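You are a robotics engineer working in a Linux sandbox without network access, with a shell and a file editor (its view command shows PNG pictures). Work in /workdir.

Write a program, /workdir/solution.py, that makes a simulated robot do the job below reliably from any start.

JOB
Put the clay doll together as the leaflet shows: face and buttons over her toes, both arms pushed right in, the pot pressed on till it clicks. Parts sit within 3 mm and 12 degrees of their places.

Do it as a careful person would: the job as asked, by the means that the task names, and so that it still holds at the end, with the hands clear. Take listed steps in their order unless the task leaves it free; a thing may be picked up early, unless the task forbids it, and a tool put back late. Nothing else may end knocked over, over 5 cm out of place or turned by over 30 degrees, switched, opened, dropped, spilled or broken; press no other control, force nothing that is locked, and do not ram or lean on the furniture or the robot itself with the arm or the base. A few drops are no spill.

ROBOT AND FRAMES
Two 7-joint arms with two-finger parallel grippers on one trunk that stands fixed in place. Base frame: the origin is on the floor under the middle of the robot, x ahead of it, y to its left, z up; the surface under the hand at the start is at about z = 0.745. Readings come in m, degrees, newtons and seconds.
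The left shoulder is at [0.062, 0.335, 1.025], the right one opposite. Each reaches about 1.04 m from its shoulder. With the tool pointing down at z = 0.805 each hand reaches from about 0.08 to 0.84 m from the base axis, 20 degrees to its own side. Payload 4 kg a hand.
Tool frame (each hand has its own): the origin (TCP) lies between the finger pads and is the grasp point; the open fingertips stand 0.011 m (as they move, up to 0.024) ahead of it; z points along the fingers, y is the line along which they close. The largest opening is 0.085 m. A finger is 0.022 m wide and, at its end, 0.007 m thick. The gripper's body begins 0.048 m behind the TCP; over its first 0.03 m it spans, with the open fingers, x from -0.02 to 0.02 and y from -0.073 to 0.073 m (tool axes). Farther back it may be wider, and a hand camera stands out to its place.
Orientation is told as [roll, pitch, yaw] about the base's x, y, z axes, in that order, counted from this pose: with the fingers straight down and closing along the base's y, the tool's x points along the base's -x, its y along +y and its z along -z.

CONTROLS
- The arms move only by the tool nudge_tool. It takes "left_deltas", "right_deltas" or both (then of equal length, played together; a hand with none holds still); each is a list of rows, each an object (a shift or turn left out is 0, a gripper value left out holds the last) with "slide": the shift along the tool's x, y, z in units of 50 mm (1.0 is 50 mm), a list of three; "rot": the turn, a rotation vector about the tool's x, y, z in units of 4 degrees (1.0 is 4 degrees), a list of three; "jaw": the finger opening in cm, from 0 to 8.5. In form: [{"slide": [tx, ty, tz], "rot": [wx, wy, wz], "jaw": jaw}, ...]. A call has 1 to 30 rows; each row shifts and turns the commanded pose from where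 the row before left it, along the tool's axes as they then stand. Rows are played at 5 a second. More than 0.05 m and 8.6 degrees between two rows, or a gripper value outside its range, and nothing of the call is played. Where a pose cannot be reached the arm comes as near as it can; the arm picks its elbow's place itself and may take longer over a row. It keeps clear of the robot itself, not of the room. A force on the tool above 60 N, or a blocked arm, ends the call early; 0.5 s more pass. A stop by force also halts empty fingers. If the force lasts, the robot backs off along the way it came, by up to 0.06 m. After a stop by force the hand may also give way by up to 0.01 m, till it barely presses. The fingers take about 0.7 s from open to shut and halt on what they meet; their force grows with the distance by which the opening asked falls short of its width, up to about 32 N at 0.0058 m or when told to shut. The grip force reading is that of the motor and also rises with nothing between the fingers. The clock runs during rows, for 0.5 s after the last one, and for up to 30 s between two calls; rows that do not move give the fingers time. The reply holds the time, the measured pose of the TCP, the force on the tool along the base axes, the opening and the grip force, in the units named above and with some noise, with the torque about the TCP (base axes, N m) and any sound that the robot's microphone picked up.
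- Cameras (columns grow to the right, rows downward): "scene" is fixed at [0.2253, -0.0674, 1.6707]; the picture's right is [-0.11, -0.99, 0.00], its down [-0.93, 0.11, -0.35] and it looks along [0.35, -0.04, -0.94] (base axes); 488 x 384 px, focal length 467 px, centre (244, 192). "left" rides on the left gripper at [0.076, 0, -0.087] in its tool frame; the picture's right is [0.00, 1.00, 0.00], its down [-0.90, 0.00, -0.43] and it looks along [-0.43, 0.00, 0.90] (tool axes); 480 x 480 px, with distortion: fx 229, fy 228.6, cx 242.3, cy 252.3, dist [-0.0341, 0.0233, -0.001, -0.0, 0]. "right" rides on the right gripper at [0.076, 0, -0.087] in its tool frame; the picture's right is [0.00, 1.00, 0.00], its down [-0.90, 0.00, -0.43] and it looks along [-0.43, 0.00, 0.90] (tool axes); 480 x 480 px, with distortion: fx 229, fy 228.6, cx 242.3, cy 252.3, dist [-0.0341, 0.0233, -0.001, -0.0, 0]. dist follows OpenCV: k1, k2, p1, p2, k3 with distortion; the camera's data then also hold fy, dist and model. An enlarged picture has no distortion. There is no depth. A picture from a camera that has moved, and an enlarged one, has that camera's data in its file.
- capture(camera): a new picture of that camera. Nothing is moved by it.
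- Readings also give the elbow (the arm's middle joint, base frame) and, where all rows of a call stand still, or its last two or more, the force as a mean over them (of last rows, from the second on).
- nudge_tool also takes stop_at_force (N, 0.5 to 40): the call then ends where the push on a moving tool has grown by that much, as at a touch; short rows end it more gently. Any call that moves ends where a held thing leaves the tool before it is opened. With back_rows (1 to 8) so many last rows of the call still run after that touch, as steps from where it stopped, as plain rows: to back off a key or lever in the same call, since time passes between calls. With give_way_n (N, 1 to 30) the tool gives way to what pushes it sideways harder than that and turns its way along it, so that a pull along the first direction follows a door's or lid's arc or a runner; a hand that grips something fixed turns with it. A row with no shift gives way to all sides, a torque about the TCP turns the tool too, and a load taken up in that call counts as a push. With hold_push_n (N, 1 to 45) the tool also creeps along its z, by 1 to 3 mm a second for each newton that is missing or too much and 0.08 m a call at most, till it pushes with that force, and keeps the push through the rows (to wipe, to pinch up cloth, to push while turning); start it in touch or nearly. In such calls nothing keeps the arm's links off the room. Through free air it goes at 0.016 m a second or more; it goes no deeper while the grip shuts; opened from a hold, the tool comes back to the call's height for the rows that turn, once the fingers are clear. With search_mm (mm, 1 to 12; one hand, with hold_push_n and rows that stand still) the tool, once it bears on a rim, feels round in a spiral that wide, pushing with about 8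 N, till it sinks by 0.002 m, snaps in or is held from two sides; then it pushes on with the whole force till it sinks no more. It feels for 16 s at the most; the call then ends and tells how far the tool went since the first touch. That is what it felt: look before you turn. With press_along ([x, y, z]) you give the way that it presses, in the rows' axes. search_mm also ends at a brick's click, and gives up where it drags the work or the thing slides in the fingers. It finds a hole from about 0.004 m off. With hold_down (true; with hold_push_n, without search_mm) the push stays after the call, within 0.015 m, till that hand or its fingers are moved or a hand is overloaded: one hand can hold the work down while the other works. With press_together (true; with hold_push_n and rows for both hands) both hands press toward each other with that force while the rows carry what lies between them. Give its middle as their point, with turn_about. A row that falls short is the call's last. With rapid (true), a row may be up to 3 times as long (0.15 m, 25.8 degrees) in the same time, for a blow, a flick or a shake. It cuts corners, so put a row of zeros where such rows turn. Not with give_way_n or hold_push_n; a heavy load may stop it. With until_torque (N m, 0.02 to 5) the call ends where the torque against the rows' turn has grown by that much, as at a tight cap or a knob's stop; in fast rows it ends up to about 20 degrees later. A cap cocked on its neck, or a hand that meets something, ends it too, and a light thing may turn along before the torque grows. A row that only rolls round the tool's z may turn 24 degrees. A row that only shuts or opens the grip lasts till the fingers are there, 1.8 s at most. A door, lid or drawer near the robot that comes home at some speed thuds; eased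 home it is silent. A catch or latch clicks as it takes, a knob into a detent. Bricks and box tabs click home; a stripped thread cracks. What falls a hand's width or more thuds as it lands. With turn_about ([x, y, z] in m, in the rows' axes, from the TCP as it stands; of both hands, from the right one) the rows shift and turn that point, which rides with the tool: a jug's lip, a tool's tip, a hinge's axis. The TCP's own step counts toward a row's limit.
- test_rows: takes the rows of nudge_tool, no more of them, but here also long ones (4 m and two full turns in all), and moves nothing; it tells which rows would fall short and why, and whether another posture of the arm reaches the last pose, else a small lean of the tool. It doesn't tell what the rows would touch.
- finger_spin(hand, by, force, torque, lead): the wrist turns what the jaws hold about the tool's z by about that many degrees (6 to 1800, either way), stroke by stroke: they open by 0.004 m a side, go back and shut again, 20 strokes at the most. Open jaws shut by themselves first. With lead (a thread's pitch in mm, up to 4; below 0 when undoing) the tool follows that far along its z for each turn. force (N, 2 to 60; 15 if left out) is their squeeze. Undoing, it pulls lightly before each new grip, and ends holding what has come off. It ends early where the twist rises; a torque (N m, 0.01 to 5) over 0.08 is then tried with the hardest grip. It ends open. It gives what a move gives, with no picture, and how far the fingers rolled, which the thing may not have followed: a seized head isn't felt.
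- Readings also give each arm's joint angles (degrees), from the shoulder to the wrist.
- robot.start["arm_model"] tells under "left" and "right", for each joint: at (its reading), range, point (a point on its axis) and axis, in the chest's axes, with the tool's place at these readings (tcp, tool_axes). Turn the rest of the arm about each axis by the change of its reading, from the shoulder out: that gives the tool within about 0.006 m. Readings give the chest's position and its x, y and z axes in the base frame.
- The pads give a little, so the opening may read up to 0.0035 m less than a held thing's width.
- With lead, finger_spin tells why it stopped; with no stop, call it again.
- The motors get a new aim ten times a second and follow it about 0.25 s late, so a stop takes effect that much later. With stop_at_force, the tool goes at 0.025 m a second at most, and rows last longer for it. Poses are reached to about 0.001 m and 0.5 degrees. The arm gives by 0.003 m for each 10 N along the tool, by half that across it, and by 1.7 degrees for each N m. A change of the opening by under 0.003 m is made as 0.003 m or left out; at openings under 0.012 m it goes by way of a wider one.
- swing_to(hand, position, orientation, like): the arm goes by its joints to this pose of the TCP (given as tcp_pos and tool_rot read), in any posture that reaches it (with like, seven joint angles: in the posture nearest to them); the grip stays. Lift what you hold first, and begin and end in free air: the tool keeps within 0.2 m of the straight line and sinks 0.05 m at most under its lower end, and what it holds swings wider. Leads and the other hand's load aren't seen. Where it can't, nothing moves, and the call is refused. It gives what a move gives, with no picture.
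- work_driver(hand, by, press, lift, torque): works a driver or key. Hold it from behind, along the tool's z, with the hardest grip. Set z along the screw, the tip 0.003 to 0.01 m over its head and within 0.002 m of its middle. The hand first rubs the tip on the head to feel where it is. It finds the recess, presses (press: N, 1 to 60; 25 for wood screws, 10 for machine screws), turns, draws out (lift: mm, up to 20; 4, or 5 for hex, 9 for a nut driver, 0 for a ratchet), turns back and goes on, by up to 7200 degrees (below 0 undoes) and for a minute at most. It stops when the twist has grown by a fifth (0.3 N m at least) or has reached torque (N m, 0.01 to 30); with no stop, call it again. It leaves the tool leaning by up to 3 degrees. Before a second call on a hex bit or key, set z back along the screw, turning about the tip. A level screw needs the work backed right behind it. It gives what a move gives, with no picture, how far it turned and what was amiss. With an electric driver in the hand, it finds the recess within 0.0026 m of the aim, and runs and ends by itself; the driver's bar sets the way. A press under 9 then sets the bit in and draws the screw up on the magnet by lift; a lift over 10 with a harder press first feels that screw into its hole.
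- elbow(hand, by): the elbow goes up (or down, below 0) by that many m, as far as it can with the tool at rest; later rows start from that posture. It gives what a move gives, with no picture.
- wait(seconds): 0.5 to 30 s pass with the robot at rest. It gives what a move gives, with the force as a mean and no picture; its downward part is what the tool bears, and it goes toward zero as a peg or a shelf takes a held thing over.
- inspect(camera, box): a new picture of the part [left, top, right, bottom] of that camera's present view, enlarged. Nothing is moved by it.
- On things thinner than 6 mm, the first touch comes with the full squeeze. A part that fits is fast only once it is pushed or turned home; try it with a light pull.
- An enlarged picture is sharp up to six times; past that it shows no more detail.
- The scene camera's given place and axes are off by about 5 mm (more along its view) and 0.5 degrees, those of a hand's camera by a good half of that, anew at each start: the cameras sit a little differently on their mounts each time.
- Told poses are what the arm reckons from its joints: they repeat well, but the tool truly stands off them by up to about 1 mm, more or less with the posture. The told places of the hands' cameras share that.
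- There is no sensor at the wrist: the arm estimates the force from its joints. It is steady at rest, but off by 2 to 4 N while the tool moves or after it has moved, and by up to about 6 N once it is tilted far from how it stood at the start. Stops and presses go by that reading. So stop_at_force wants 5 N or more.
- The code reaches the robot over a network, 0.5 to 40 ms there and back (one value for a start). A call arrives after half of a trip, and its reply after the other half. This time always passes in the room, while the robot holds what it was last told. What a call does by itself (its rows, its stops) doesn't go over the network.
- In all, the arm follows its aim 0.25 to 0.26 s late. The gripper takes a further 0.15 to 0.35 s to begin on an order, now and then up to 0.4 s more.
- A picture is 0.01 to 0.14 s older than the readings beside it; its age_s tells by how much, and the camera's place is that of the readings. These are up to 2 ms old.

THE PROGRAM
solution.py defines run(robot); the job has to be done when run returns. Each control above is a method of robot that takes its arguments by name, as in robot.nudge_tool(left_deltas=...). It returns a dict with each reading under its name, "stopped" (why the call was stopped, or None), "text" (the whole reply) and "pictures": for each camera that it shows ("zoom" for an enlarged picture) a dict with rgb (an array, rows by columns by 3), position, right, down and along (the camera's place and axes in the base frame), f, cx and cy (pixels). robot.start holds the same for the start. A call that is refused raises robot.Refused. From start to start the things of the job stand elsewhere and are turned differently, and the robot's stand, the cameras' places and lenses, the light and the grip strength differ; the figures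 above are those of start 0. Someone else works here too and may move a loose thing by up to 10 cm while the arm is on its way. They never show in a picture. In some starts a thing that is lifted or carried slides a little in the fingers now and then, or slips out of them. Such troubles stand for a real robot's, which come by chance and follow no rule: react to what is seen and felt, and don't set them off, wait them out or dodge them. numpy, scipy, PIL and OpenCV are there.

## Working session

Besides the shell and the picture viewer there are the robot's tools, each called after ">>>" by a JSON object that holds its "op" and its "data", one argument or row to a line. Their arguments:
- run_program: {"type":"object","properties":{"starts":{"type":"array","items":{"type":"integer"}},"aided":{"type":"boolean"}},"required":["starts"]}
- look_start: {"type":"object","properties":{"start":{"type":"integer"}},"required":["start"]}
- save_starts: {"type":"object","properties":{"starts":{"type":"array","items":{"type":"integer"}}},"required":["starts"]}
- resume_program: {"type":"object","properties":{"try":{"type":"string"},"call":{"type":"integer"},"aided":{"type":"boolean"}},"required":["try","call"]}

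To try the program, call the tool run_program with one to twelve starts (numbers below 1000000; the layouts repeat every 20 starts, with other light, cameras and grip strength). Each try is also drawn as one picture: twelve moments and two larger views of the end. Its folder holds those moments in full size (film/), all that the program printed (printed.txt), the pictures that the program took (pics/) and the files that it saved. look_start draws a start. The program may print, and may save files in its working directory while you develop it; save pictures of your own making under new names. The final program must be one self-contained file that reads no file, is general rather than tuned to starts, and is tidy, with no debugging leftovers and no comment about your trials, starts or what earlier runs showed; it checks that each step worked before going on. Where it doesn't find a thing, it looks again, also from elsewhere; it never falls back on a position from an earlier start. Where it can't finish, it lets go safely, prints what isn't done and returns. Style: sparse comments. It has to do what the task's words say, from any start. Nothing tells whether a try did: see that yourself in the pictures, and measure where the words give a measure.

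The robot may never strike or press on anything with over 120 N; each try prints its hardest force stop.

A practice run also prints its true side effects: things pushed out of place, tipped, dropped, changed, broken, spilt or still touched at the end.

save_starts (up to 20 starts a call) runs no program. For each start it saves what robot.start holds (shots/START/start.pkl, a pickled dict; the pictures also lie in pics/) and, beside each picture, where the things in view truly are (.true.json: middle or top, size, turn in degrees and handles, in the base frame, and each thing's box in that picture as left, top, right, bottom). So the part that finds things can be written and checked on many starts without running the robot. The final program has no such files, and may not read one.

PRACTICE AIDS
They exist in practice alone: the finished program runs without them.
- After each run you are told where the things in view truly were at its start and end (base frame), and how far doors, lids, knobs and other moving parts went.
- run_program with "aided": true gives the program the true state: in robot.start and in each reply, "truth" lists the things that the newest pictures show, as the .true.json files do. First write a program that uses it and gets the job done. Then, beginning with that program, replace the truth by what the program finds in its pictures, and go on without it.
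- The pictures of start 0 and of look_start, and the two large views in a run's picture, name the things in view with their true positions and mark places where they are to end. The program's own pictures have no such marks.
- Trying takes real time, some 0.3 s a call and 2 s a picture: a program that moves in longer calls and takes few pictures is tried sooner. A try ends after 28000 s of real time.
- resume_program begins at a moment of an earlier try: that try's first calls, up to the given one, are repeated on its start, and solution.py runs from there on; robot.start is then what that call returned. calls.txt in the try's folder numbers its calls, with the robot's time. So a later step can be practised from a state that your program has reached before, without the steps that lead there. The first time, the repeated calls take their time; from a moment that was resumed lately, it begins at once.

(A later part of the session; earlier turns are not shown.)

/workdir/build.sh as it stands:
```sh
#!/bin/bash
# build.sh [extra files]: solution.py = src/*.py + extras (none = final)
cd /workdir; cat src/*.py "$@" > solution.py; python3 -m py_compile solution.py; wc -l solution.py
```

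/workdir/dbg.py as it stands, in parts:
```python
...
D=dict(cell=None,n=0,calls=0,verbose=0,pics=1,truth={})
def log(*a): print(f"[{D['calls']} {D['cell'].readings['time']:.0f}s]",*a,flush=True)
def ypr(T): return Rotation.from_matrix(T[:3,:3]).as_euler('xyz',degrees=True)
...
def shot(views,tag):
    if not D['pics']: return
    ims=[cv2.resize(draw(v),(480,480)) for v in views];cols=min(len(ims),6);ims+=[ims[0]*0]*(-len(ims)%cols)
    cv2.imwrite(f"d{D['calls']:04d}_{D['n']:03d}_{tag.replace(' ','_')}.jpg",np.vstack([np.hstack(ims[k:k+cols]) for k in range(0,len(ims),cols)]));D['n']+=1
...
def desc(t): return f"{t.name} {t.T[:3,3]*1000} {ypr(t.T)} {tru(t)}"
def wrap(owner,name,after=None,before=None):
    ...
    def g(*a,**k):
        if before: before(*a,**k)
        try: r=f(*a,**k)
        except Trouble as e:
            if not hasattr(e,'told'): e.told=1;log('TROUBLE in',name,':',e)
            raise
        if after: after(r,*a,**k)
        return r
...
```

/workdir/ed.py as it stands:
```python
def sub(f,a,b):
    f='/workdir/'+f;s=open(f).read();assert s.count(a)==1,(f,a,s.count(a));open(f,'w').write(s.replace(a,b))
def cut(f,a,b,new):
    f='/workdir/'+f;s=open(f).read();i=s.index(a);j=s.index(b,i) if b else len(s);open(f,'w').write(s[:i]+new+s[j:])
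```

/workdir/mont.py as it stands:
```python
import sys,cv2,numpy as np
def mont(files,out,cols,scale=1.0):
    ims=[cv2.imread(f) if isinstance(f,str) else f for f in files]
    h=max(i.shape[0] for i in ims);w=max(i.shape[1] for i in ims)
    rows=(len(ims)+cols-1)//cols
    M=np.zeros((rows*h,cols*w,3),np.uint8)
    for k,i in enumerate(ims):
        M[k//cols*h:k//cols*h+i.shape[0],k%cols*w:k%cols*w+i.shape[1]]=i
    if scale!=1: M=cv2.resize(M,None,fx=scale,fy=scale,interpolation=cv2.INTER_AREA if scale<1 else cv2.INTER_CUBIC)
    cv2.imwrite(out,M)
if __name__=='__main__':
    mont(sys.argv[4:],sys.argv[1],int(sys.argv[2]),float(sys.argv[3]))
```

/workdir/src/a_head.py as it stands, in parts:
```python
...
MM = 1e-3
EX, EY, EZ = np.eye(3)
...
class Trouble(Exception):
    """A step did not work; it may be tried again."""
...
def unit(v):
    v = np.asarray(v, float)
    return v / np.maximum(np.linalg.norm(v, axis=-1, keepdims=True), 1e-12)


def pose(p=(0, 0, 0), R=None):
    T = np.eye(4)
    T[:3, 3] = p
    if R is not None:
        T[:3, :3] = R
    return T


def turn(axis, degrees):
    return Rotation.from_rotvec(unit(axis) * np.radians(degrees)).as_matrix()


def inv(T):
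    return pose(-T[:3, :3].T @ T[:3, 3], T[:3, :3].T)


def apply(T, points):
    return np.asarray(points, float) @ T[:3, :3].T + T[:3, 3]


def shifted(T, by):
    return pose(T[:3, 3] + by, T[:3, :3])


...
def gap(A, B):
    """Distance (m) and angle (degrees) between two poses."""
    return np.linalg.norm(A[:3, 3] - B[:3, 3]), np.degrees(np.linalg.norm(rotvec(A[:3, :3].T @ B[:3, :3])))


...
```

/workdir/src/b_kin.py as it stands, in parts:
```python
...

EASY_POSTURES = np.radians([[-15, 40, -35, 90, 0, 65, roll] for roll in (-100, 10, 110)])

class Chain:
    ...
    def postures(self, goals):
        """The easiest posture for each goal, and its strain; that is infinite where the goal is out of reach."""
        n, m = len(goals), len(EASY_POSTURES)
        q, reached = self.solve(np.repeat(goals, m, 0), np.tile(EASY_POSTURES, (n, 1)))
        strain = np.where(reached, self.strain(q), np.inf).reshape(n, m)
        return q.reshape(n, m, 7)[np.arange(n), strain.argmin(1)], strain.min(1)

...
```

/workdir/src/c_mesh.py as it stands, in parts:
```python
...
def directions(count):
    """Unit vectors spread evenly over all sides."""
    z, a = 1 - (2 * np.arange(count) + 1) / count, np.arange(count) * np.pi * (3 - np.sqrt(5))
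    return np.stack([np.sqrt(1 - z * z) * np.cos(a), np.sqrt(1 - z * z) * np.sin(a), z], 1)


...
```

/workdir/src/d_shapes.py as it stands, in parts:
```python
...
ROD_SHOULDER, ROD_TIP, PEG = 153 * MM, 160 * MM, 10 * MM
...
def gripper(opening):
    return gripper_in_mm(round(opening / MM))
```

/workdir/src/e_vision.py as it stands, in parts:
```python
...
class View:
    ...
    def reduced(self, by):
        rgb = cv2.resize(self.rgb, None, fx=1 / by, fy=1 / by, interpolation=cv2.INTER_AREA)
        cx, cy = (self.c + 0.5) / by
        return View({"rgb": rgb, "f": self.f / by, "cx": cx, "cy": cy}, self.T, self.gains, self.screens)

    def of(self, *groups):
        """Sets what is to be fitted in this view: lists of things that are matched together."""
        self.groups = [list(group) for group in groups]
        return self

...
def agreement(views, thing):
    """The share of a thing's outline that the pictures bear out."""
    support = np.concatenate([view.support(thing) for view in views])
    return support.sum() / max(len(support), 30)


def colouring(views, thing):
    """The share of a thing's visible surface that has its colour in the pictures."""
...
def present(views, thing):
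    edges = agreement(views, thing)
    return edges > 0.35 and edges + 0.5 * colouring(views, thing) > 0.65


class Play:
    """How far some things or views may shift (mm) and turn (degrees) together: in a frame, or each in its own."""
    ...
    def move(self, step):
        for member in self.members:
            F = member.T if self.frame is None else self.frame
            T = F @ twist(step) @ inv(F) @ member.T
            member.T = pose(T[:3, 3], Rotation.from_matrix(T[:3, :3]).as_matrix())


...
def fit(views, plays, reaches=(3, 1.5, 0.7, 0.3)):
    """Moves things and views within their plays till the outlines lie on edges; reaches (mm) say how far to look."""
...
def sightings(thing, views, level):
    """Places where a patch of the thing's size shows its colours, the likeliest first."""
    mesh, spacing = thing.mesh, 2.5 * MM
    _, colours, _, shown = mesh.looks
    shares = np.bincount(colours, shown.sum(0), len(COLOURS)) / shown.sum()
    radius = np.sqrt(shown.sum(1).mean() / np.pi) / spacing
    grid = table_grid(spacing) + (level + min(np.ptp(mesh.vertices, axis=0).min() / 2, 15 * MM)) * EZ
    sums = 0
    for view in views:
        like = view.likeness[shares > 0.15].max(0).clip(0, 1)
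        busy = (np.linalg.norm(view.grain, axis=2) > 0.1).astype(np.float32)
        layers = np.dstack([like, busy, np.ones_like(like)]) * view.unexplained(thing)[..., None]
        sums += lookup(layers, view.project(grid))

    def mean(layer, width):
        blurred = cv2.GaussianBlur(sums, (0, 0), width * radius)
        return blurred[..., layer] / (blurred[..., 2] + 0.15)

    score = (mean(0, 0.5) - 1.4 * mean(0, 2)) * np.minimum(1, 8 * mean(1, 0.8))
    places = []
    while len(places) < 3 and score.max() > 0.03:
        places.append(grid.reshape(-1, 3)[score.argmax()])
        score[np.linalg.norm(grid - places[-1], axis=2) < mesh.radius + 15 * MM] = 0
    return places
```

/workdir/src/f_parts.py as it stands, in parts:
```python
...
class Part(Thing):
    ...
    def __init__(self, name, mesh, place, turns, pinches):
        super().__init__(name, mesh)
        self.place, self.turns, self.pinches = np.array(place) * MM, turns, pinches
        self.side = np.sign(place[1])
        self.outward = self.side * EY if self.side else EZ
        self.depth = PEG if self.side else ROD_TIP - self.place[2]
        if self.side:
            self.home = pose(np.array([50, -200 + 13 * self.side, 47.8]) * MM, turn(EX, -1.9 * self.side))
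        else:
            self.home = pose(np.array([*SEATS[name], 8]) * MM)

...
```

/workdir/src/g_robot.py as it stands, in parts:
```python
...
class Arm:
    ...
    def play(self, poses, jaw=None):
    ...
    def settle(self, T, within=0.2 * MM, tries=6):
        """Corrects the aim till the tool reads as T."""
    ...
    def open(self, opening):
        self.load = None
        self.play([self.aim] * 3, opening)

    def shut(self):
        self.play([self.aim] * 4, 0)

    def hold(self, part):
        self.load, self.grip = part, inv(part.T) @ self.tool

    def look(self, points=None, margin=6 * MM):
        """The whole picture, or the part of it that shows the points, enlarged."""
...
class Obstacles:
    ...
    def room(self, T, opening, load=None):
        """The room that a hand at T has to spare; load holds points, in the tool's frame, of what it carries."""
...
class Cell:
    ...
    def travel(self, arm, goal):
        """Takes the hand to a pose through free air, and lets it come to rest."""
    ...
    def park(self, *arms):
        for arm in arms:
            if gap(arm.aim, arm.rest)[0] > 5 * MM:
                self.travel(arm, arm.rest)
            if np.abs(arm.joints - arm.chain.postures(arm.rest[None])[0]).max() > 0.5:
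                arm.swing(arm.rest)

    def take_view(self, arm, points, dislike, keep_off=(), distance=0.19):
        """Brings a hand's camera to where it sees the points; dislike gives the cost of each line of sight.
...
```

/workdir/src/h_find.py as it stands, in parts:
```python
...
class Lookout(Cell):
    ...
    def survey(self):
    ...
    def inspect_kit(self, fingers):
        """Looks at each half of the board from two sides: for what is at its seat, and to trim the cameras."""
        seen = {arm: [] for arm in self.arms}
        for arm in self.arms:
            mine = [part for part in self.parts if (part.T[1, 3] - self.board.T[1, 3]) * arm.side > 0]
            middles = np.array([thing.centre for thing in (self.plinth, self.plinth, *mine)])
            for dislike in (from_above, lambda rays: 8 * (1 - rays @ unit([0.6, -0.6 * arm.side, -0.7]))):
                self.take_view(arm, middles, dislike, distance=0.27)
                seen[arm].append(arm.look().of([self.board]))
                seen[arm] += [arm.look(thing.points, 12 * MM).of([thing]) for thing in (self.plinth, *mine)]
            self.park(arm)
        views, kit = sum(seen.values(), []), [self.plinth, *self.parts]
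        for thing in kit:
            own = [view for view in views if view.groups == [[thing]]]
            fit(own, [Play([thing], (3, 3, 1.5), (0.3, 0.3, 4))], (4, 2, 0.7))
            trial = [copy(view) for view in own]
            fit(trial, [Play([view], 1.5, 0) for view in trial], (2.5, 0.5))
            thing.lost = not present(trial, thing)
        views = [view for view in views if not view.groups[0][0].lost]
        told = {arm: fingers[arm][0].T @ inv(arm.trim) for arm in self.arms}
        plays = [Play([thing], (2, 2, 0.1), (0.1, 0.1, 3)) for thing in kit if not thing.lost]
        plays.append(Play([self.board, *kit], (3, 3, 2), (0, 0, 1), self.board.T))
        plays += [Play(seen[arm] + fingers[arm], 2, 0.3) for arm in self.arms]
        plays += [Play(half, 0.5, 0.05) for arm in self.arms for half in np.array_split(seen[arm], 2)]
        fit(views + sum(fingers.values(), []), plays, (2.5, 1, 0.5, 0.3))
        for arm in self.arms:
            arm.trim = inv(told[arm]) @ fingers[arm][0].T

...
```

>>> {"op": "run_program", "data": {
  "starts": [7],
  "aided": true
}}

```text
start 7: the program ran to its end; ended at 121 s after 81 calls; force stops 0; side effects: none; picture: runs/012_start7/film.png
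truly, at the start (base frame, m): doll skirt middle [0.528, 0.04, 0.788], turned -90.0 degrees; doll belt middle [0.423, 0.12, 0.767], turned -90.0 degrees; doll bodice middle [0.528, 0.12, 0.779], turned -90.0 degrees; doll necklace middle [0.423, 0.04, 0.766], turned -90.0 degrees; doll head middle [0.619, -0.228, 0.762], turned -156.0 degrees; head pad middle [0.423, -0.29, 0.766], turned -90.0 degrees; raised arm middle [0.528, -0.264, 0.83], turned -90.0 degrees; lowered arm middle [0.52, -0.303, 0.789], turned -90.0 degrees; doll pot middle [0.638, -0.13, 0.759], turned -94.0 degrees; orange t-shirt middle [0.621, 0.355, 0.777], its own corners (two of the hem, then the upper outer ends) [[0.542, 0.35, 0.746], [0.614, 0.358, 0.746], [0.67, 0.256, 0.746], [0.566, 0.432, 0.746]], the middle of its top edge [0.705, 0.332, 0.75], 20% lying open; doll plinth middle [0.478, -0.085, 0.835], turned -90.0 degrees; doll board middle [0.478, -0.085, 0.778], turned -90.0 degrees; doll leaflet middle [0.746, -0.087, 0.878], turned -90.0 degrees
truly, at the end (base frame, m): doll skirt middle [0.528, 0.04, 0.788], turned -90.0 degrees; doll belt middle [0.423, 0.12, 0.767], turned -90.0 degrees; doll bodice middle [0.528, 0.12, 0.779], turned -90.0 degrees; doll necklace middle [0.423, 0.04, 0.766], turned -90.0 degrees; doll head middle [0.619, -0.228, 0.762], turned -156.0 degrees; head pad middle [0.423, -0.29, 0.766], turned -90.0 degrees; raised arm middle [0.528, -0.264, 0.83], turned -90.0 degrees; lowered arm middle [0.52, -0.303, 0.789], turned -90.0 degrees; doll pot middle [0.638, -0.13, 0.759], turned -94.0 degrees; doll leaflet middle [0.746, -0.087, 0.878], turned -90.0 degrees; doll plinth middle [0.478, -0.085, 0.835], turned -90.0 degrees; doll board middle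 [0.478, -0.085, 0.778], turned -90.0 degrees; orange t-shirt middle [0.621, 0.355, 0.777], its own corners (two of the hem, then the upper outer ends) [[0.542, 0.35, 0.746], [0.614, 0.358, 0.746], [0.67, 0.256, 0.746], [0.566, 0.432, 0.746]], the middle of its top edge [0.705, 0.332, 0.75], 20% lying open
 0.42 1.58] yaw 0.0 tilt 0
[56 66s] skirt [529.05  39.86 762.94] [-0.04 -0.21  0.21] TRUE d[ 0.96 -0.13 -0.06] yaw 0.0 tilt 0
[56 66s] belt [423.65 119.76 762.3 ] [ 0.11 -0.01  0.06] TRUE d[ 0.65 -0.24 -0.7 ] yaw 0.0 tilt 0
[56 66s] bodice [528.76 120.11 763.14] [ 0.36 -0.19  0.01] TRUE d[0.42 0.   0.14] yaw 0.0 tilt 0
[56 66s] necklace [423.71  39.62 762.75] [0.05 0.06 0.17] TRUE d[ 0.71 -0.38  0.25] yaw 0.0 tilt 0
[56 66s] pad [ 423.67 -290.15  761.56] [ 0.2  -0.08  0.06] TRUE d[ 0.67 -0.17 -0.94] yaw 0.0 tilt 0
[56 66s] raised arm [ 529.39 -271.89  803.04] [-1.65  0.09  4.19] TRUE d[ 0.93 -0.96  0.21] yaw 0.0 tilt 2
[56 66s] lowered arm [ 529.06 -298.28  801.89] [ 1.88  0.05 -0.55] TRUE d[2.3  0.52 0.04] yaw 0.0 tilt 2
[59 66s] sightings head [[ 540.   355.   765. ]
 [ 610.  -225.   765. ]
 [ 195.   317.5  765. ]]
[60 72s]   travel left [548.33 384.4  874.52] az -105 tilt 25 cam 0.4 [-48.  60. -62.  79.  27.  74.  96.] [  8.  -9.  23.   0. -20.  -4.  15.] [0.]
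[63 81s]   travel left [527.75 400.79 868.35] az -75 tilt 15 cam -0.3 [-22.  34.  -5.  97. -16.  50. -77.] [-14.   3. -22.  -1.  17.  -1. -15.] [0.]
[64 81s] ABSENT 0.14 0.64 head [555.11 335.47 820.01] [-168.66   23.61  -88.05] TRUE d[-60.63 565.81  40.79] yaw -66.0 tilt 56
[66 90s]   travel left [ 450.  270. 1040.] az -75 tilt 20 cam 0.3 [-54.  19. -62.  99.  -2.  64.  70.] [ 4. -2.  7.  0. -4.  0.  4.] [0.]
[67 93s]   travel right [ 609.69 -255.5   874.53] az 90 tilt 25 cam 0.4 [-25.  49. -37.  79.   3.  57.  88.] [ -8.   7. -19.  -0.  19.   3. -14.] [0.]
[70 101s]   travel right [ 610.78 -271.61  868.67] az 90 tilt 15 cam -0.3 [  6.  43.  14.  80. -28.  62. -71.] [-24.   4. -44.  -1.  35.  -4. -26.] [0.]
[71 101s] present 0.80 0.79 head [ 603.97 -222.86  754.1 ] [-55.04  12.56 -82.64] TRUE d[-0.33  0.12  0.55] yaw -66.0 tilt 56
[73 110s]   travel right [ 450. -270. 1040.] az 75 tilt 20 cam 0.3 [-28.  11. -26. 100. -16.  66.  84.] [-22.   6. -30.  -1.  10.  -2. -10.] [0.]
[77 112s] sightings pot [[ 635.  -132.5  762.5]
 [ 572.5  365.   762.5]
 [ 667.5  262.5  762.5]]
[78 116s]   travel right [ 604.43 -131.76  872.03] az 0 tilt 25 cam 0.4 [ 22.  34.  -5. 101.  32.  25. -52.] [-20.   6. -32.  -1.  30.  13. -23.] [0.]
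[80 121s]   travel right [ 623.58 -177.71  866.17] az 75 tilt 15 cam -0.3 [   7.   42.   -1.   81.  -17.   52. -103.] [-15.   4. -28.  -1.  26.  -1. -19.] [0.]
[81 121s] present 0.86 0.71 pot [ 626.17 -129.68  758.85] [-95.99  38.17 -93.54] TRUE d[ 0.62  0.36 -1.18] yaw -4.0 tilt 94
```

```bash
cd /workdir && head -28 runs/012_start7/printed.txt | cut -c1-200; ls runs/012_start7; cd runs/012_start7; /workdir/py mont.py /tmp/a.png 2 .55 $PWD/d*leaflet.jpg $PWD/d*plinth.jpg $PWD/d*raised*.jpg $PWD/d*lowered*.jpg $PWD/d0071*head.jpg $PWD/d0081*pot.jpg $PWD/d*fingers.jpg
```

```text
[10 17s] trim left [ 1.7  -2.37  3.73] [-0.03 -0.02  0.02] [0.83 0.7  0.85 0.85 0.87 0.89]
[16 23s] trim right [1.17 0.62 2.18] [-0.02 -0.03  0.01] [0.78 0.8  0.8  0.82 0.87 0.83]
[21 26s] board [479.   -86.53 754.34] [-0.    0.    0.22] TRUE d[ 1.   -1.53 -0.16] yaw 0.0 tilt 0 leaflet [652.   -84.53 745.  ] [0. 0. 0.] TRUE d[-22.96   2.47  -0.59] yaw 0.0 tilt 0
[22 32s]   travel left [447.05  23.67 953.94] az 0 tilt 25 cam 0.4 [ 34.  22. -21. 105.  39.  45. -79.] [-17.   6. -26.  -0.  14.   9. -12.] [0.]
[29 38s]   travel left [425.16 112.59 919.79] az -60 tilt 25 cam -0.4 [   5.   16.  -17.  123.  -26.   25. -119.] [-6.  1. -8. -0.  5. -1. -5.] [0.15]
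[37 46s]   travel left [ 450.  270. 1040.] az -75 tilt 20 cam 0.3 [-59.  24. -74.  99.   6.  64.  62.] [  9.  -8.  18.   0. -12.   0.  12.] [0.]
[38 48s]   travel right [ 476.58 -235.96  960.56] az 75 tilt 25 cam 0.4 [-42.  27. -52. 107.  -4.  47.  72.] [-5.  4. -8. -0.  7. -0. -7.] [0.]
[47 57s]   travel right [ 434.   -296.05  926.79] az 60 tilt 25 cam -0.4 [-19.  14.  -6. 122. -35.  42. -81.] [-22.   3. -27.  -0.  11.  -4. -11.] [0.]
[56 66s]   travel right [ 450. -270. 1040.] az 75 tilt 20 cam 0.3 [-40.  13. -42. 100. -12.  65.  80.] [-10.   3. -14.  -0.   6.  -1.  -6.] [0.]
[56 66s] present 0.71 0.88 plinth [478.51 -83.44 755.42] [-0.66  0.24 -2.12] TRUE d[0.89 2.47 0.41] yaw 0.0 tilt 0
[56 66s] present 0.92 0.87 skirt [529.69  39.15 761.46] [ 0.   -0.25 -0.12] TRUE d[ 1.58 -0.85 -1.54] yaw 0.0 tilt 0
[56 66s] present 0.80 0.62 belt [423.64 119.17 760.68] [ 0.11  0.   -2.25] TRUE d[ 0.64 -0.84 -2.32] yaw 0.0 tilt 0
[56 66s] present 0.71 0.78 bodice [528.97 119.44 762.2 ] [ 0.35 -0.19  0.36] TRUE d[ 0.62 -0.66 -0.8 ] yaw 0.0 tilt 0
[56 66s] present 0.87 0.95 necklace [423.7   38.45 761.41] [0.06 0.06 0.28] TRUE d[ 0.7  -1.56 -1.09] yaw 0.0 tilt 0
[56 66s] ABSENT 0.06 0.10 head [ 428.87 -206.41  761.39] [-0.01  0.03 -1.34] TRUE d[-185.26   21.48   16.39] yaw -66.0 tilt 56
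[56 66s] present 0.95 0.56 pad [ 423.35 -289.46  760.13] [ 0.19 -0.07  0.51] TRUE d[ 0.34  0.53 -2.37] yaw 0.0 tilt 0
[56 66s] ABSENT 0.05 0.00 pot [ 527.52 -203.43  759.93] [ 0.01 -0.01  0.09] TRUE d[-110.49  -73.43   13.43] yaw -4.0 tilt 94
[56 66s] present 0.54 0.77 raised arm [ 528.93 -271.44  801.7 ] [-1.65  0.03  2.73] TRUE d[ 0.61 -0.51 -1.12] yaw 0.0 tilt 2
[56 66s] present 0.75 0.83 lowered arm [ 529.2  -297.71  800.73] [ 1.88  0.05 -0.42] TRUE d[ 2.44  1.06 -1.13] yaw 0.0 tilt 2
[56 66s] trim left [ 2.06 -2.63  3.81] [-0.18 -0.16  0.13]
[56 66s] trim right [1.49 0.09 2.33] [-0.34 -0.18  0.06]
[56 66s] board [479.19 -85.43 755.63] [0.   0.   0.08] TRUE d[ 1.19 -0.43  1.13] yaw 0.0 tilt 0
[56 66s] leaflet [652.   -84.53 745.  ] [0. 0. 0.] TRUE d[-22.96   2.47  -0.59] yaw 0.0 tilt 0
[56 66s] plinth [478.89 -85.23 756.58] [-0.47 -0.01  0.06] TRUE d[0.87 0.42 1.58] yaw 0.0 tilt 0
[56 66s] skirt [529.05  39.86 762.94] [-0.04 -0.21  0.21] TRUE d[ 0.96 -0.13 -0.06] yaw 0.0 tilt 0
[56 66s] belt [423.65 119.76 762.3 ] [ 0.11 -0.01  0.06] TRUE d[ 0.65 -0.24 -0.7 ] yaw 0.0 tilt 0
[56 66s] bodice [528.76 120.11 763.14] [ 0.36 -0.19  0.01] TRUE d[0.42 0.   0.14] yaw 0.0 tilt 0
[56 66s] necklace [423.71  39.62 762.75] [0.05 0.06 0.17] TRUE d[ 0.71 -0.38  0.25] yaw 0.0 tilt 0
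calls.txt
d0010_000_fingers.jpg
d0016_001_fingers.jpg
d0021_002_leaflet.jpg
d0056_003_plinth.jpg
d0056_004_skirt.jpg
d0056_005_belt.jpg
d0056_006_bodice.jpg
d0056_007_necklace.jpg
d0056_008_head.jpg
d0056_009_pad.jpg
d0056_010_pot.jpg
d0056_011_raised_arm.jpg
d0056_012_lowered_arm.jpg
d0059_013_over.jpg
d0064_014_head.jpg
d0071_015_head.jpg
d0077_016_over.jpg
d0081_017_pot.jpg
film
film.png
pics
printed.txt
solution.py
```

View /tmp/a.png

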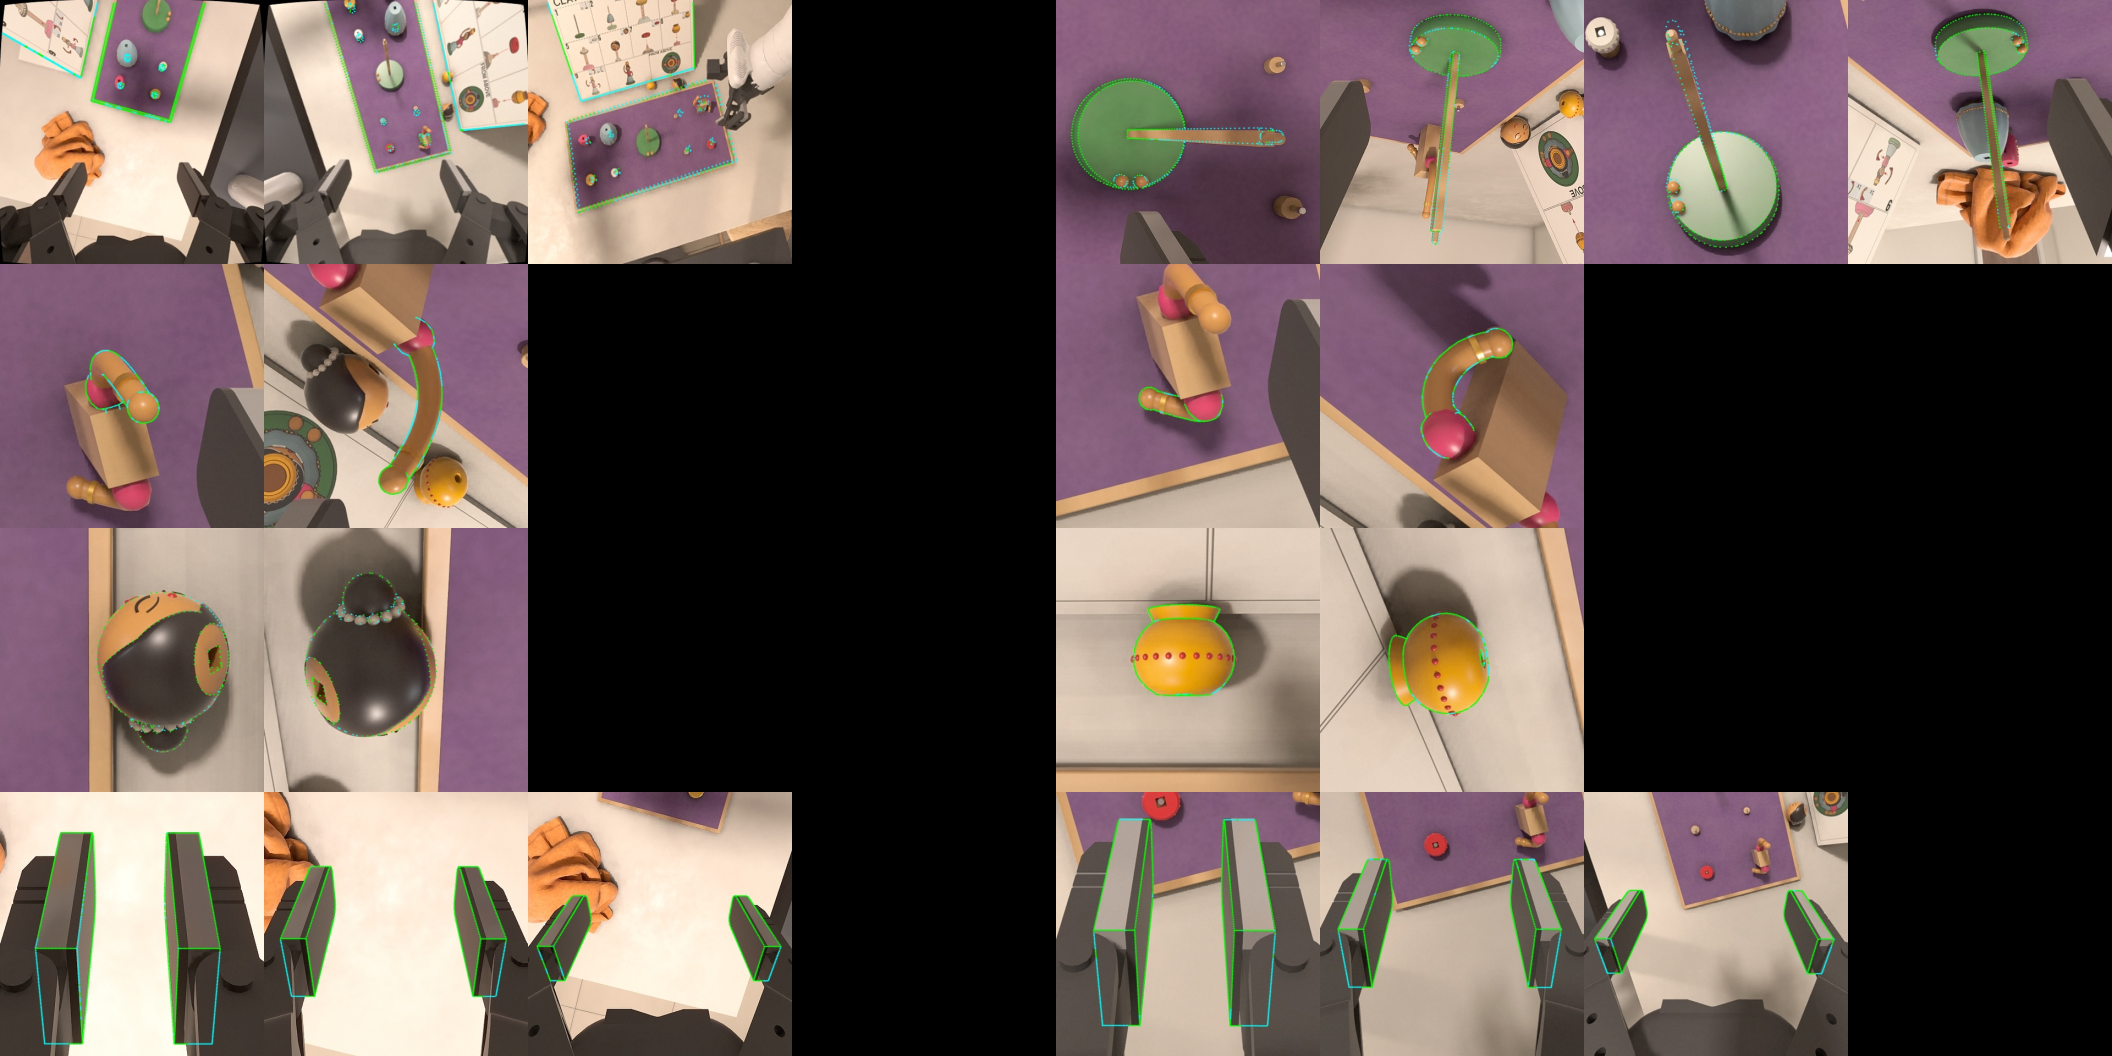

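```bash
cd /workdir && ./py - <<'E'
from ed import *
sub('src/b_kin.py','[-15, 40, -35, 90, 0, 65, roll]','[-5, 40, -18, 90, 0, 65, roll]')
cut('src/h_find.py','        for thing in kit:\n            own','        told = {','''        own = {thing: [view for view in views if view.groups == [[thing]]] for thing in kit}
        for thing in kit:
            thing.lost = colouring(own[thing], thing) < 0.25
        views = [view for view in views if not view.groups[0][0].lost]
''')
sub('src/h_find.py','(2, 2, 0.1), (0.1, 0.1, 3))','(1, 1, 0), (0, 0, 2))')
sub('src/h_find.py','plays, (2.5, 1, 0.5, 0.3))\n','plays, (4, 2, 1, 0.5, 0.3))\n        for thing in kit:\n            thing.lost = not present(own[thing], thing)\n')
sub('src/e_vision.py','''    places = []
''','''    wide = np.ones((int(3 * radius),) * 2, np.uint8)
    too_large = cv2.morphologyEx((mean(0, 0.3) > 0.25).astype(np.uint8), cv2.MORPH_OPEN, wide)
    score *= 1 - 0.7 * cv2.dilate(too_large, wide)
    places = []
''')
E
cat > src/i_job.py <<'E'

# ---------------------------------------------------------------- taking parts

SLACK = 11 * MM
STANDOFF = 35 * MM
HANDOVER_COST = 5


def backed(T, by):
    return T @ pose(-by * EZ)


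def can_share(grip, width, second, second_width):
    """Whether a second hand can take a part from the first."""
    if grip[:3, 2] @ second[:3, 2] > 0.2:
        return False
    to_second = inv(second) @ grip
    return all(gripper(second_width + b).room(apply(to_second, gripper(width + a).cloud)) > 1.5 * MM
               for a, b in ((0, 0), (SLACK, 0), (0, SLACK)))


class Handler(Lookout):
    """Chooses grips, picks parts up and passes them from hand to hand."""

    def seat(self, part):
        base = self.parts[2] if part.side else self.plinth
        return base.T @ pose(part.place - (base.place if part.side else 0))

    def facing(self, arm, part, grips):
        """The grips, turned about the part as far as it looks alike, so that the hand comes from its own side."""
        turns = np.array([pose(R=turn(EZ, 360 * k / part.turns)) for k in range(part.turns)])
        tools = self.seat(part) @ turns[:, None] @ grips
        return turns[(arm.side * (tools[..., 1, 2] + 0.15 * tools[..., 1, 0])).argmin(0)] @ grips

    def grip_costs(self, arm, obstacles, tools, widths, way):
        """What it costs to come to each tool pose, to shut the fingers there and to go along a way."""
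        costs = np.full(len(tools), np.inf)
        for k in np.flatnonzero(tools[:, 2, 2] < 0):
            T, width, rooms = tools[k], widths[k], []
            for place, opening in ((T, width), (T, width + SLACK), (backed(T, STANDOFF / 2), width + SLACK),
                                   (backed(T, STANDOFF), width + SLACK), (shifted(T, way / 2), width), (shifted(T, way), width)):
                rooms.append(obstacles.room(place, opening))
                if rooms[-1] < 0:
                    break
            else:
                costs[k] = np.mean(2 / (1 + np.array(rooms) / (2 * MM)))
        free = np.flatnonzero(np.isfinite(costs))
        if len(free):
            ends = np.array([shifted(T, way) for T in tools[free]])
            costs[free] += (arm.chain.postures(tools[free])[1] + arm.chain.postures(ends)[1]) / 2
        return costs + 3 * np.maximum(0, arm.side * tools[:, 1, 2])

    def mount_costs(self, arm, part, grips, widths):
        seat = self.seat(part)
        outward = seat[:3, :3] @ part.outward
        tools = shifted(seat, outward * (0 if part.snaps else 1.5 * MM)) @ self.facing(arm, part, grips)
        costs = self.grip_costs(arm, self.obstacles([part]), tools, widths, outward * (part.depth + 10 * MM))
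        return costs + 0.8 * (0.7 - tools[:, 2, 0]) ** 2

    def way_out(self, part):
        in_stand = part.side and gap(part.T, self.board.T @ part.home)[0] < PEG
        return part.T[:3, :3] @ part.outward * (PEG + 5 * MM) if in_stand else 25 * MM * EZ

    def pick_costs(self, arm, part):
        grips, widths, _ = part.grips
        tools = part.T @ grips
        return self.grip_costs(arm, self.obstacles([part]), tools, widths, self.way_out(part)) + 8 * tools[:, 2, 1] ** 2

    def ranked_grips(self, part, costs):
        """Hands and grips that lead to the doll, at once or by a handover. costs are those of getting each grip."""
        grips, widths, risks = part.grips
        mounting = {arm: risks + self.mount_costs(arm, part, grips, widths) for arm in self.arms}
        choices = []
        for arm, cost in costs.items():
            choices += [(cost[k] + mounting[arm][k], arm, k) for k in cheapest(cost + mounting[arm], 40)]
            onward = mounting[self.other(arm)]
            for k in cheapest(cost + risks, 400)[::5]:
                extra = onward + 2 * (1 + grips[:, :3, 2] @ grips[k, :3, 2]) + 3 * np.abs(grips[:, :3, 1] @ grips[k, :3, 1])
                second = next((j for j in cheapest(extra, 60) if can_share(grips[k], widths[k], grips[j], widths[j])), None)
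                if second is not None:
                    choices.append((cost[k] + risks[k] + HANDOVER_COST + onward[second], arm, k))
        return [(arm, grips[k], widths[k]) for _, arm, k in sorted(choices, key=lambda choice: choice[0])]

    def grasp(self, arm, part, grip, width, play):
        """Closes in on a part while looking at it, and shuts the fingers on it."""
        arm.open(width + SLACK)
        self.travel(arm, backed(part.T @ grip, STANDOFF))
        for standoff, reaches in ((12 * MM, (5, 2, 0.7, 0.3)), (0, (1.5, 0.7, 0.3))):
            expected, view = part.T, arm.look(part.points).of([part])
            fit([view], [Play([part], *play, pose(part.centre))], reaches)
            if gap(part.T, expected)[0] > 6 * MM or not present([view], part):
                part.T, part.lost = expected, True
                raise Trouble(f"the {part.name} isn't where it was")
            arm.move(backed(part.T @ grip, standoff), 6 * MM, pause=2)
        arm.settle(part.T @ grip, 0.3 * MM, 3)
        arm.shut()
        if abs(arm.opening - width) > 5 * MM:
            part.lost = True
            raise Trouble(f"the fingers missed the {part.name}")

    def let_go(self, arm):
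        arm.open(arm.opening + SLACK)
        arm.move(backed(arm.aim, STANDOFF), 8 * MM)

    def pick(self, part):
        choices = self.ranked_grips(part, {arm: self.pick_costs(arm, part) for arm in self.arms})
        if not choices:
            raise Trouble(f"there is no way to take the {part.name}")
        arm, grip, width = choices[0]
        self.grasp(arm, part, grip, width, ((3, 3, 0.3), (0.3, 0.3, 2)))
        way = self.way_out(part)
        arm.hold(part)
        arm.move(shifted(arm.aim, way), 3 * MM)
        self.check_load(arm)

    def check_load(self, arm):
        """Finds how the part sits in the fingers."""
        arm.play([arm.aim] * 2)
        part = arm.load
        view = arm.look(part.points).of([part])
        fit([view.reduced(2).of([part])], [Play([part], 1, 8, pose(part.centre))], (4, 2, 1.5, 1))
        fit([view], [Play([part], 1, 4, pose(part.centre))], (0.7, 0.3))
        present([view], part)
        arm.hold(part)

    def meeting(self, arm, grip, width):
        """A pose of the held part in which both hands can have it, or None."""
        other, part = self.other(arm), arm.load
        R = Rotation.random(8000, np.random.default_rng(0)).as_matrix()
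        ease = sum(R @ G[:3, 2] @ unit([-0.1, -hand.side, -0.7]) for hand, G in ((arm, arm.grip), (other, grip)))
        places = [(x, self.board.T[1, 3] / 2, z) for x in (0.42, 0.5) for z in (0.87, 0.94, 1.02)]
        poses = np.array([pose(place - M @ part.mesh.centre, M) for M in R[np.argsort(-ease)[:60]] for place in places])
        costs = arm.chain.postures(poses @ arm.grip)[1] + other.chain.postures(poses @ grip)[1] + 8 * poses[:, 2, 3]
        obstacles = self.obstacles([part])
        return next((T for T in poses[cheapest(costs, 100)] if obstacles.room(T @ arm.grip, arm.opening) > 20 * MM
                     and obstacles.room(T @ grip, width + SLACK) > 20 * MM), None)

    def hand_over(self, arm):
        other, part = self.other(arm), arm.load
        costs = [2 * grip[:3, 2] @ arm.grip[:3, 2] if can_share(arm.grip, arm.opening, grip, width) else np.inf
                 for grip, width in zip(*part.grips[:2])]
        for _, grip, width in self.ranked_grips(part, {other: np.array(costs)})[:20]:
            place = self.meeting(arm, grip, width)
            if place is not None:
                break
        else:
            raise Trouble(f"there is no way to pass the {part.name} on")
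        self.travel(arm, place @ arm.grip)
        self.check_load(arm)
        self.grasp(other, part, grip, width, (1.5, 1))
        self.let_go(arm)
        other.load, other.grip = part, grip
        self.park(arm)
        self.check_load(other)


def cheapest(costs, count):
    return np.argsort(costs)[:min(count, np.isfinite(costs).sum())]


# ---------------------------------------------------------------- putting parts on

class Job(Handler):
    def __init__(self, robot):
        super().__init__(robot)
        self.doll = [self.plinth]

    def station(self, arm, out):
        """The tool's pose when its part is so far out of its seat."""
        return self.seat(arm.load) @ pose(out * arm.load.outward) @ arm.grip

    def doll_plays(self):
        return [Play(self.doll, (3, 3, 1), (0.02, 0.02, 3), self.plinth.T),
                *(Play([part], (0.2, 0.2, 0.2), (0.1, 0.1, 2)) for part in self.doll[1:])]

    def whole_doll(self, arm):
        return arm.look(np.vstack([thing.points for thing in self.doll])).of(self.doll)

    def mount(self, arm):
        part, watcher = arm.load, self.other(arm)
        arm.grip = self.facing(arm, part, arm.grip[None])[0]
        entry = part.depth + 4 * MM

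        def beside():
            T = self.station(arm, entry + 6 * MM)
            sight = apply(T, arm.mount[:3, 3]) - T[:3, 3] - 0.05 * T[:3, 2]
            return shifted(T, unit(sight * [1, 1, 0]) * (min(part.mesh.radius, 0.03) + 0.025))

        def mouth():
            return apply(self.seat(part), (0 if part.side else part.depth - 10 * MM) * EZ + 12 * MM * directions(20))

        outward = self.seat(part)[:3, :3] @ part.outward
        sight = unit(mouth().mean(0) - apply(self.station(arm, entry), arm.mount[:3, 3]))
        watcher.open(0.085)
        self.take_view(watcher, mouth(), lambda rays: 10 * (rays @ outward + 0.15) ** 2 + 6 * (rays @ sight) ** 2,
                       [self.station(arm, entry), self.station(arm, 0), beside()])
        overall = self.whole_doll(watcher)
        fit([overall], self.doll_plays()[:1], (8, 3, 1, 0.5))
        if not present([overall], self.plinth):
            self.plinth.lost = True
            raise Trouble("the doll isn't where it was")
        side = [overall, watcher.look(mouth(), 15 * MM).of(self.doll)]
        self.travel(arm, beside())
        own = [self.whole_doll(arm), arm.look(mouth(), 15 * MM).of(self.doll)]

        def measure(reaches):
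            now = [hand.look(np.vstack([part.points, mouth()])).of(self.doll, [part]) for hand in (arm, watcher)]
            now[1].T = side[0].T
            pivot = pose(mouth().mean(0))
            plays = [Play([part], 2, 5, pose(part.centre)), Play(side + now[1:], 1.5, 0.2, pivot), Play(own + now[:1], 0, 0.1, pivot)]
            fit(own + side + now, plays + self.doll_plays(), reaches)
            arm.hold(part)
            present(now, part)
            if 'log' in globals(): D['rel'](self, arm, own + side + now)

        measure((4, 2, 1, 0.5, 0.3))
        arm.move(self.station(arm, entry + 6 * MM), 0.01)
        arm.move(self.station(arm, entry), 2 * MM, pause=2)
        for _ in range(3):
            arm.settle(self.station(arm, entry))
            measure((1.5, 0.6, 0.3))
            distance, angle = gap(arm.tool, self.station(arm, entry))
            if distance < 0.5 * MM and angle < 1.5:
                break
        self.push_home(arm, entry, measure)
        self.let_go(arm)
        part.T = self.seat(part)
        self.doll.append(part)
        view = watcher.look(part.points, 15 * MM).of(self.doll[:-1], [part])
        view.T = side[0].T
        fit([view], self.doll_plays())
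        present([view], part)

    def advance(self, arm, start, end, step):
        """Goes in along the part's line, steering the tool's reading onto it. False where it is held back."""
        inward = -self.seat(arm.load)[:3, :3] @ arm.load.outward
        outs = np.linspace(start, end, int(np.ceil(abs(start - end) / step)) + 1)
        first = (self.station(arm, start) - arm.tool)[:3, 3] @ inward
        for last, out in zip(outs, outs[1:]):
            miss = (self.station(arm, last) - arm.tool)[:3, 3]
            arm.move(shifted(arm.aim, (last - out) * inward + 0.6 * (miss - inward * (miss @ inward))), 4 * MM)
            if 'log' in globals(): log('   out', round(out * 1000, 1), 'miss', (arm.tool - self.station(arm, out))[:3, 3] * 1000, f'{gap(arm.tool, self.station(arm, out))[1]:.1f}', 'F', arm.force, arm.opening)
            if (self.station(arm, out) - arm.tool)[:3, 3] @ inward > first + 1.4 * MM:
                return False
        return True

    def push_home(self, arm, entry, measure):
        part = arm.load
        if part.side:
            for out in np.arange(entry, -2 * MM, -2 * MM):
                self.advance(arm, out, out - 2 * MM, MM)
                measure((1.5, 0.6, 0.3))
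            raise SystemExit
        if part.snaps:
            self.advance(arm, entry, -6 * MM, MM)
            return
        shoulder = ROD_SHOULDER - part.place[2]
        if not self.advance(arm, entry, shoulder - 4 * MM, MM):
            measure((1.5, 0.6, 0.3))
            raise SystemExit
        self.advance(arm, shoulder - 4 * MM, MM, 12 * MM)

    def put_on(self, part):
        self.pick(part)
        arm = next(arm for arm in self.arms if arm.load)
        if not np.isfinite(self.mount_costs(arm, part, arm.grip[None], [arm.opening])[0]):
            self.hand_over(arm)
            arm = self.other(arm)
        self.mount(arm)
        self.park(arm, self.other(arm))


def run(robot):
    job = Job(robot)
    job.survey()
    for part in job.parts:
        job.put_on(part)
E
./py - <<'E'
from ed import *
sub('src/f_parts.py','''        self.outward =''','''        self.snaps = bool(self.side) or name == "pot"
        self.outward =''')
E
cat >> dbg.py <<'E'
def _rel(s,a,views):
    p=a.load;R=inv(s.seat(p))@p.T
    log('  REL',R[:3,3]*1000,ypr(R),'doll',desc(s.plinth),np.array([agreement([v],s.plinth) for v in views]));shot(views,'rel')
D['rel']=_rel
def _grasp(s,a,p,g,w,play):
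    z=(p.T@g)[:3,2];log('GRASP',p.name,a.name,f'az {np.degrees(np.arctan2(z[1],z[0])):.0f} tilt {np.degrees(np.arccos(-z[2])):.0f}','axis',g[:3,1],'centre in tool',apply(inv(g),p.mesh.centre)*1000)
wrap(Handler,'grasp',lambda r,s,a,*k:log('  shut',a.opening,a.force),_grasp)
E
./build.sh dbg.py
```

```text
1580 solution.py
```

>>> {"op": "run_program", "data": {
  "starts": [0],
  "aided": true
}}

```text
start 0: the program crashed; ended at 257 s after 145 calls; force stops 0; side effects: dl skirt is still touched; dl plinth is still touched; picture: runs/013_start0/film.png
truly, at the start (base frame, m): doll skirt middle [0.628, 0.04, 0.788], turned -90.0 degrees; doll belt middle [0.523, 0.12, 0.767], turned -90.0 degrees; doll bodice middle [0.628, 0.12, 0.779], turned -90.0 degrees; doll necklace middle [0.523, 0.04, 0.766], turned -90.0 degrees; doll head middle [0.48, -0.193, 0.772], turned 12.0 degrees; head pad middle [0.523, -0.29, 0.766], turned -90.0 degrees; raised arm middle [0.628, -0.264, 0.83], turned -90.0 degrees; lowered arm middle [0.62, -0.303, 0.789], turned -90.0 degrees; doll pot middle [0.681, -0.128, 0.767], turned -16.0 degrees; doll plinth middle [0.578, -0.085, 0.835], turned -90.0 degrees; doll board middle [0.578, -0.085, 0.778], turned -90.0 degrees
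truly, at the end (base frame, m): doll skirt middle [0.534, 0.021, 1.041], turned -166.0 degrees; doll belt middle [0.522, 0.121, 0.767], turned -90.0 degrees; doll bodice middle [0.627, 0.121, 0.779], turned -90.0 degrees; doll necklace middle [0.521, 0.041, 0.766], turned -90.0 degrees; doll head middle [0.477, -0.192, 0.772], turned 12.0 degrees; head pad middle [0.519, -0.289, 0.766], turned -90.0 degrees; raised arm middle [0.624, -0.264, 0.83], turned -91.0 degrees; lowered arm middle [0.616, -0.303, 0.789], turned -91.0 degrees; doll pot middle [0.678, -0.128, 0.767], turned -16.0 degrees; doll plinth middle [0.59, -0.051, 0.843], turned -117.0 degrees; doll board middle [0.575, -0.084, 0.778], turned -90.0 degrees; doll leaflet middle [0.854, -0.045, 0.878], turned -82.0 degrees; orange t-shirt middle [0.721, 0.355, 0.777], its own corners (two of the hem, then the upper outer ends) [[0.642, 0.35, 0.746], [0.714, 0.358, 0.746], [0.77, 0.256, 0.746], [0.666, 0.432, 0.746]], the middle of its top edge [0.805, 0.332, 0.75], 20% lying open
9.0 tilt 85
[121 217s] GRASP skirt right az 105 tilt 79 axis [-0.5  -0.87 -0.  ] centre in tool [-12.    -0.    28.77]
[125 227s]   travel right [ 444.17 -102.06  874.1 ] az 105 tilt 79 cam -0.7 [-18.  62. -15. 101. -57.  76.  24.] [-12.   6. -19.  -1.  13. -13. -11.] [0.]
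[126 227s] present 0.92 0.97 skirt [433.15 -63.56 867.52] [  67.79  -74.48 -126.26] TRUE d[-0.13 -0.52  0.05] yaw -59.0 tilt 85
[128 229s] present 0.91 0.93 skirt [433.28 -63.61 867.59] [  68.49  -74.58 -126.85] TRUE d[-0.03 -0.59  0.02] yaw -59.0 tilt 85
[133 235s]   shut 0.0557 [ 1.  -0.5 -0.4]
[136 242s]   travel left [ 450.  270. 1040.] az -75 tilt 20 cam 0.3 [-24.  11. -21. 100. -17.  67.  86.] [ -8.   1. -10.  -0.   3.  -1.  -3.] [0.]
[138 243s] present 0.92 0.89 skirt [431.36 -63.41 866.85] [  68.43  -74.56 -126.8 ] TRUE d[-0.95 -0.39 -0.7 ] yaw -59.0 tilt 85
[141 252s]   travel left [578.05 -12.86 949.13] az -90 tilt 55 cam -0.8 [  5.  43.  -7.  88. -63.  57. -60.] [-13.   4. -23.  -1.  17. -10. -10.] [0.]
[142 252s] present 0.96 0.87 plinth [577.17 -85.24 754.68] [ 0.   -0.01  0.16] TRUE d[-0.84 -0.24 -0.32] yaw 0.0 tilt 0
[145 257s]   ! nudge_tool {'stopped': 'stopped in row 12 (right hand): the arm was blocked (hand on the other arm); the commanded pose is now the measured one'}
[145 257s] TROUBLE in play : stopped in row 12 (right hand): the arm was blocked (hand on the other arm); the commanded pose is now the measured one
Traceback (most recent call last):
  File "solution.py", line 1517, in run
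    job.put_on(part)
    ~~~~~~~~~~^^^^^^
  File "solution.py", line 1509, in put_on
    self.mount(arm)
    ~~~~~~~~~~^^^^^
  File "solution.py", line 1443, in mount
    self.travel(arm, beside())
    ~~~~~~~~~~~^^^^^^^^^^^^^^^
  File "solution.py", line 1544, in g
    try: r=f(*a,**k)
           ~^^^^^^^^
  File "solution.py", line 1051, in travel
    arm.play(leg)
    ~~~~~~~~^^^^^
  File "solution.py", line 1544, in g
    try: r=f(*a,**k)
           ~^^^^^^^^
  File "solution.py", line 886, in play
    self.check(reply, batch[-1])
    ~~~~~~~~~~^^^^^^^^^^^^^^^^^^
  File "solution.py", line 895, in check
    raise Trouble(fault)
<run_path>.Trouble: stopped in row 12 (right hand): the arm was blocked (hand on the other arm); the commanded pose is now the measured one
```

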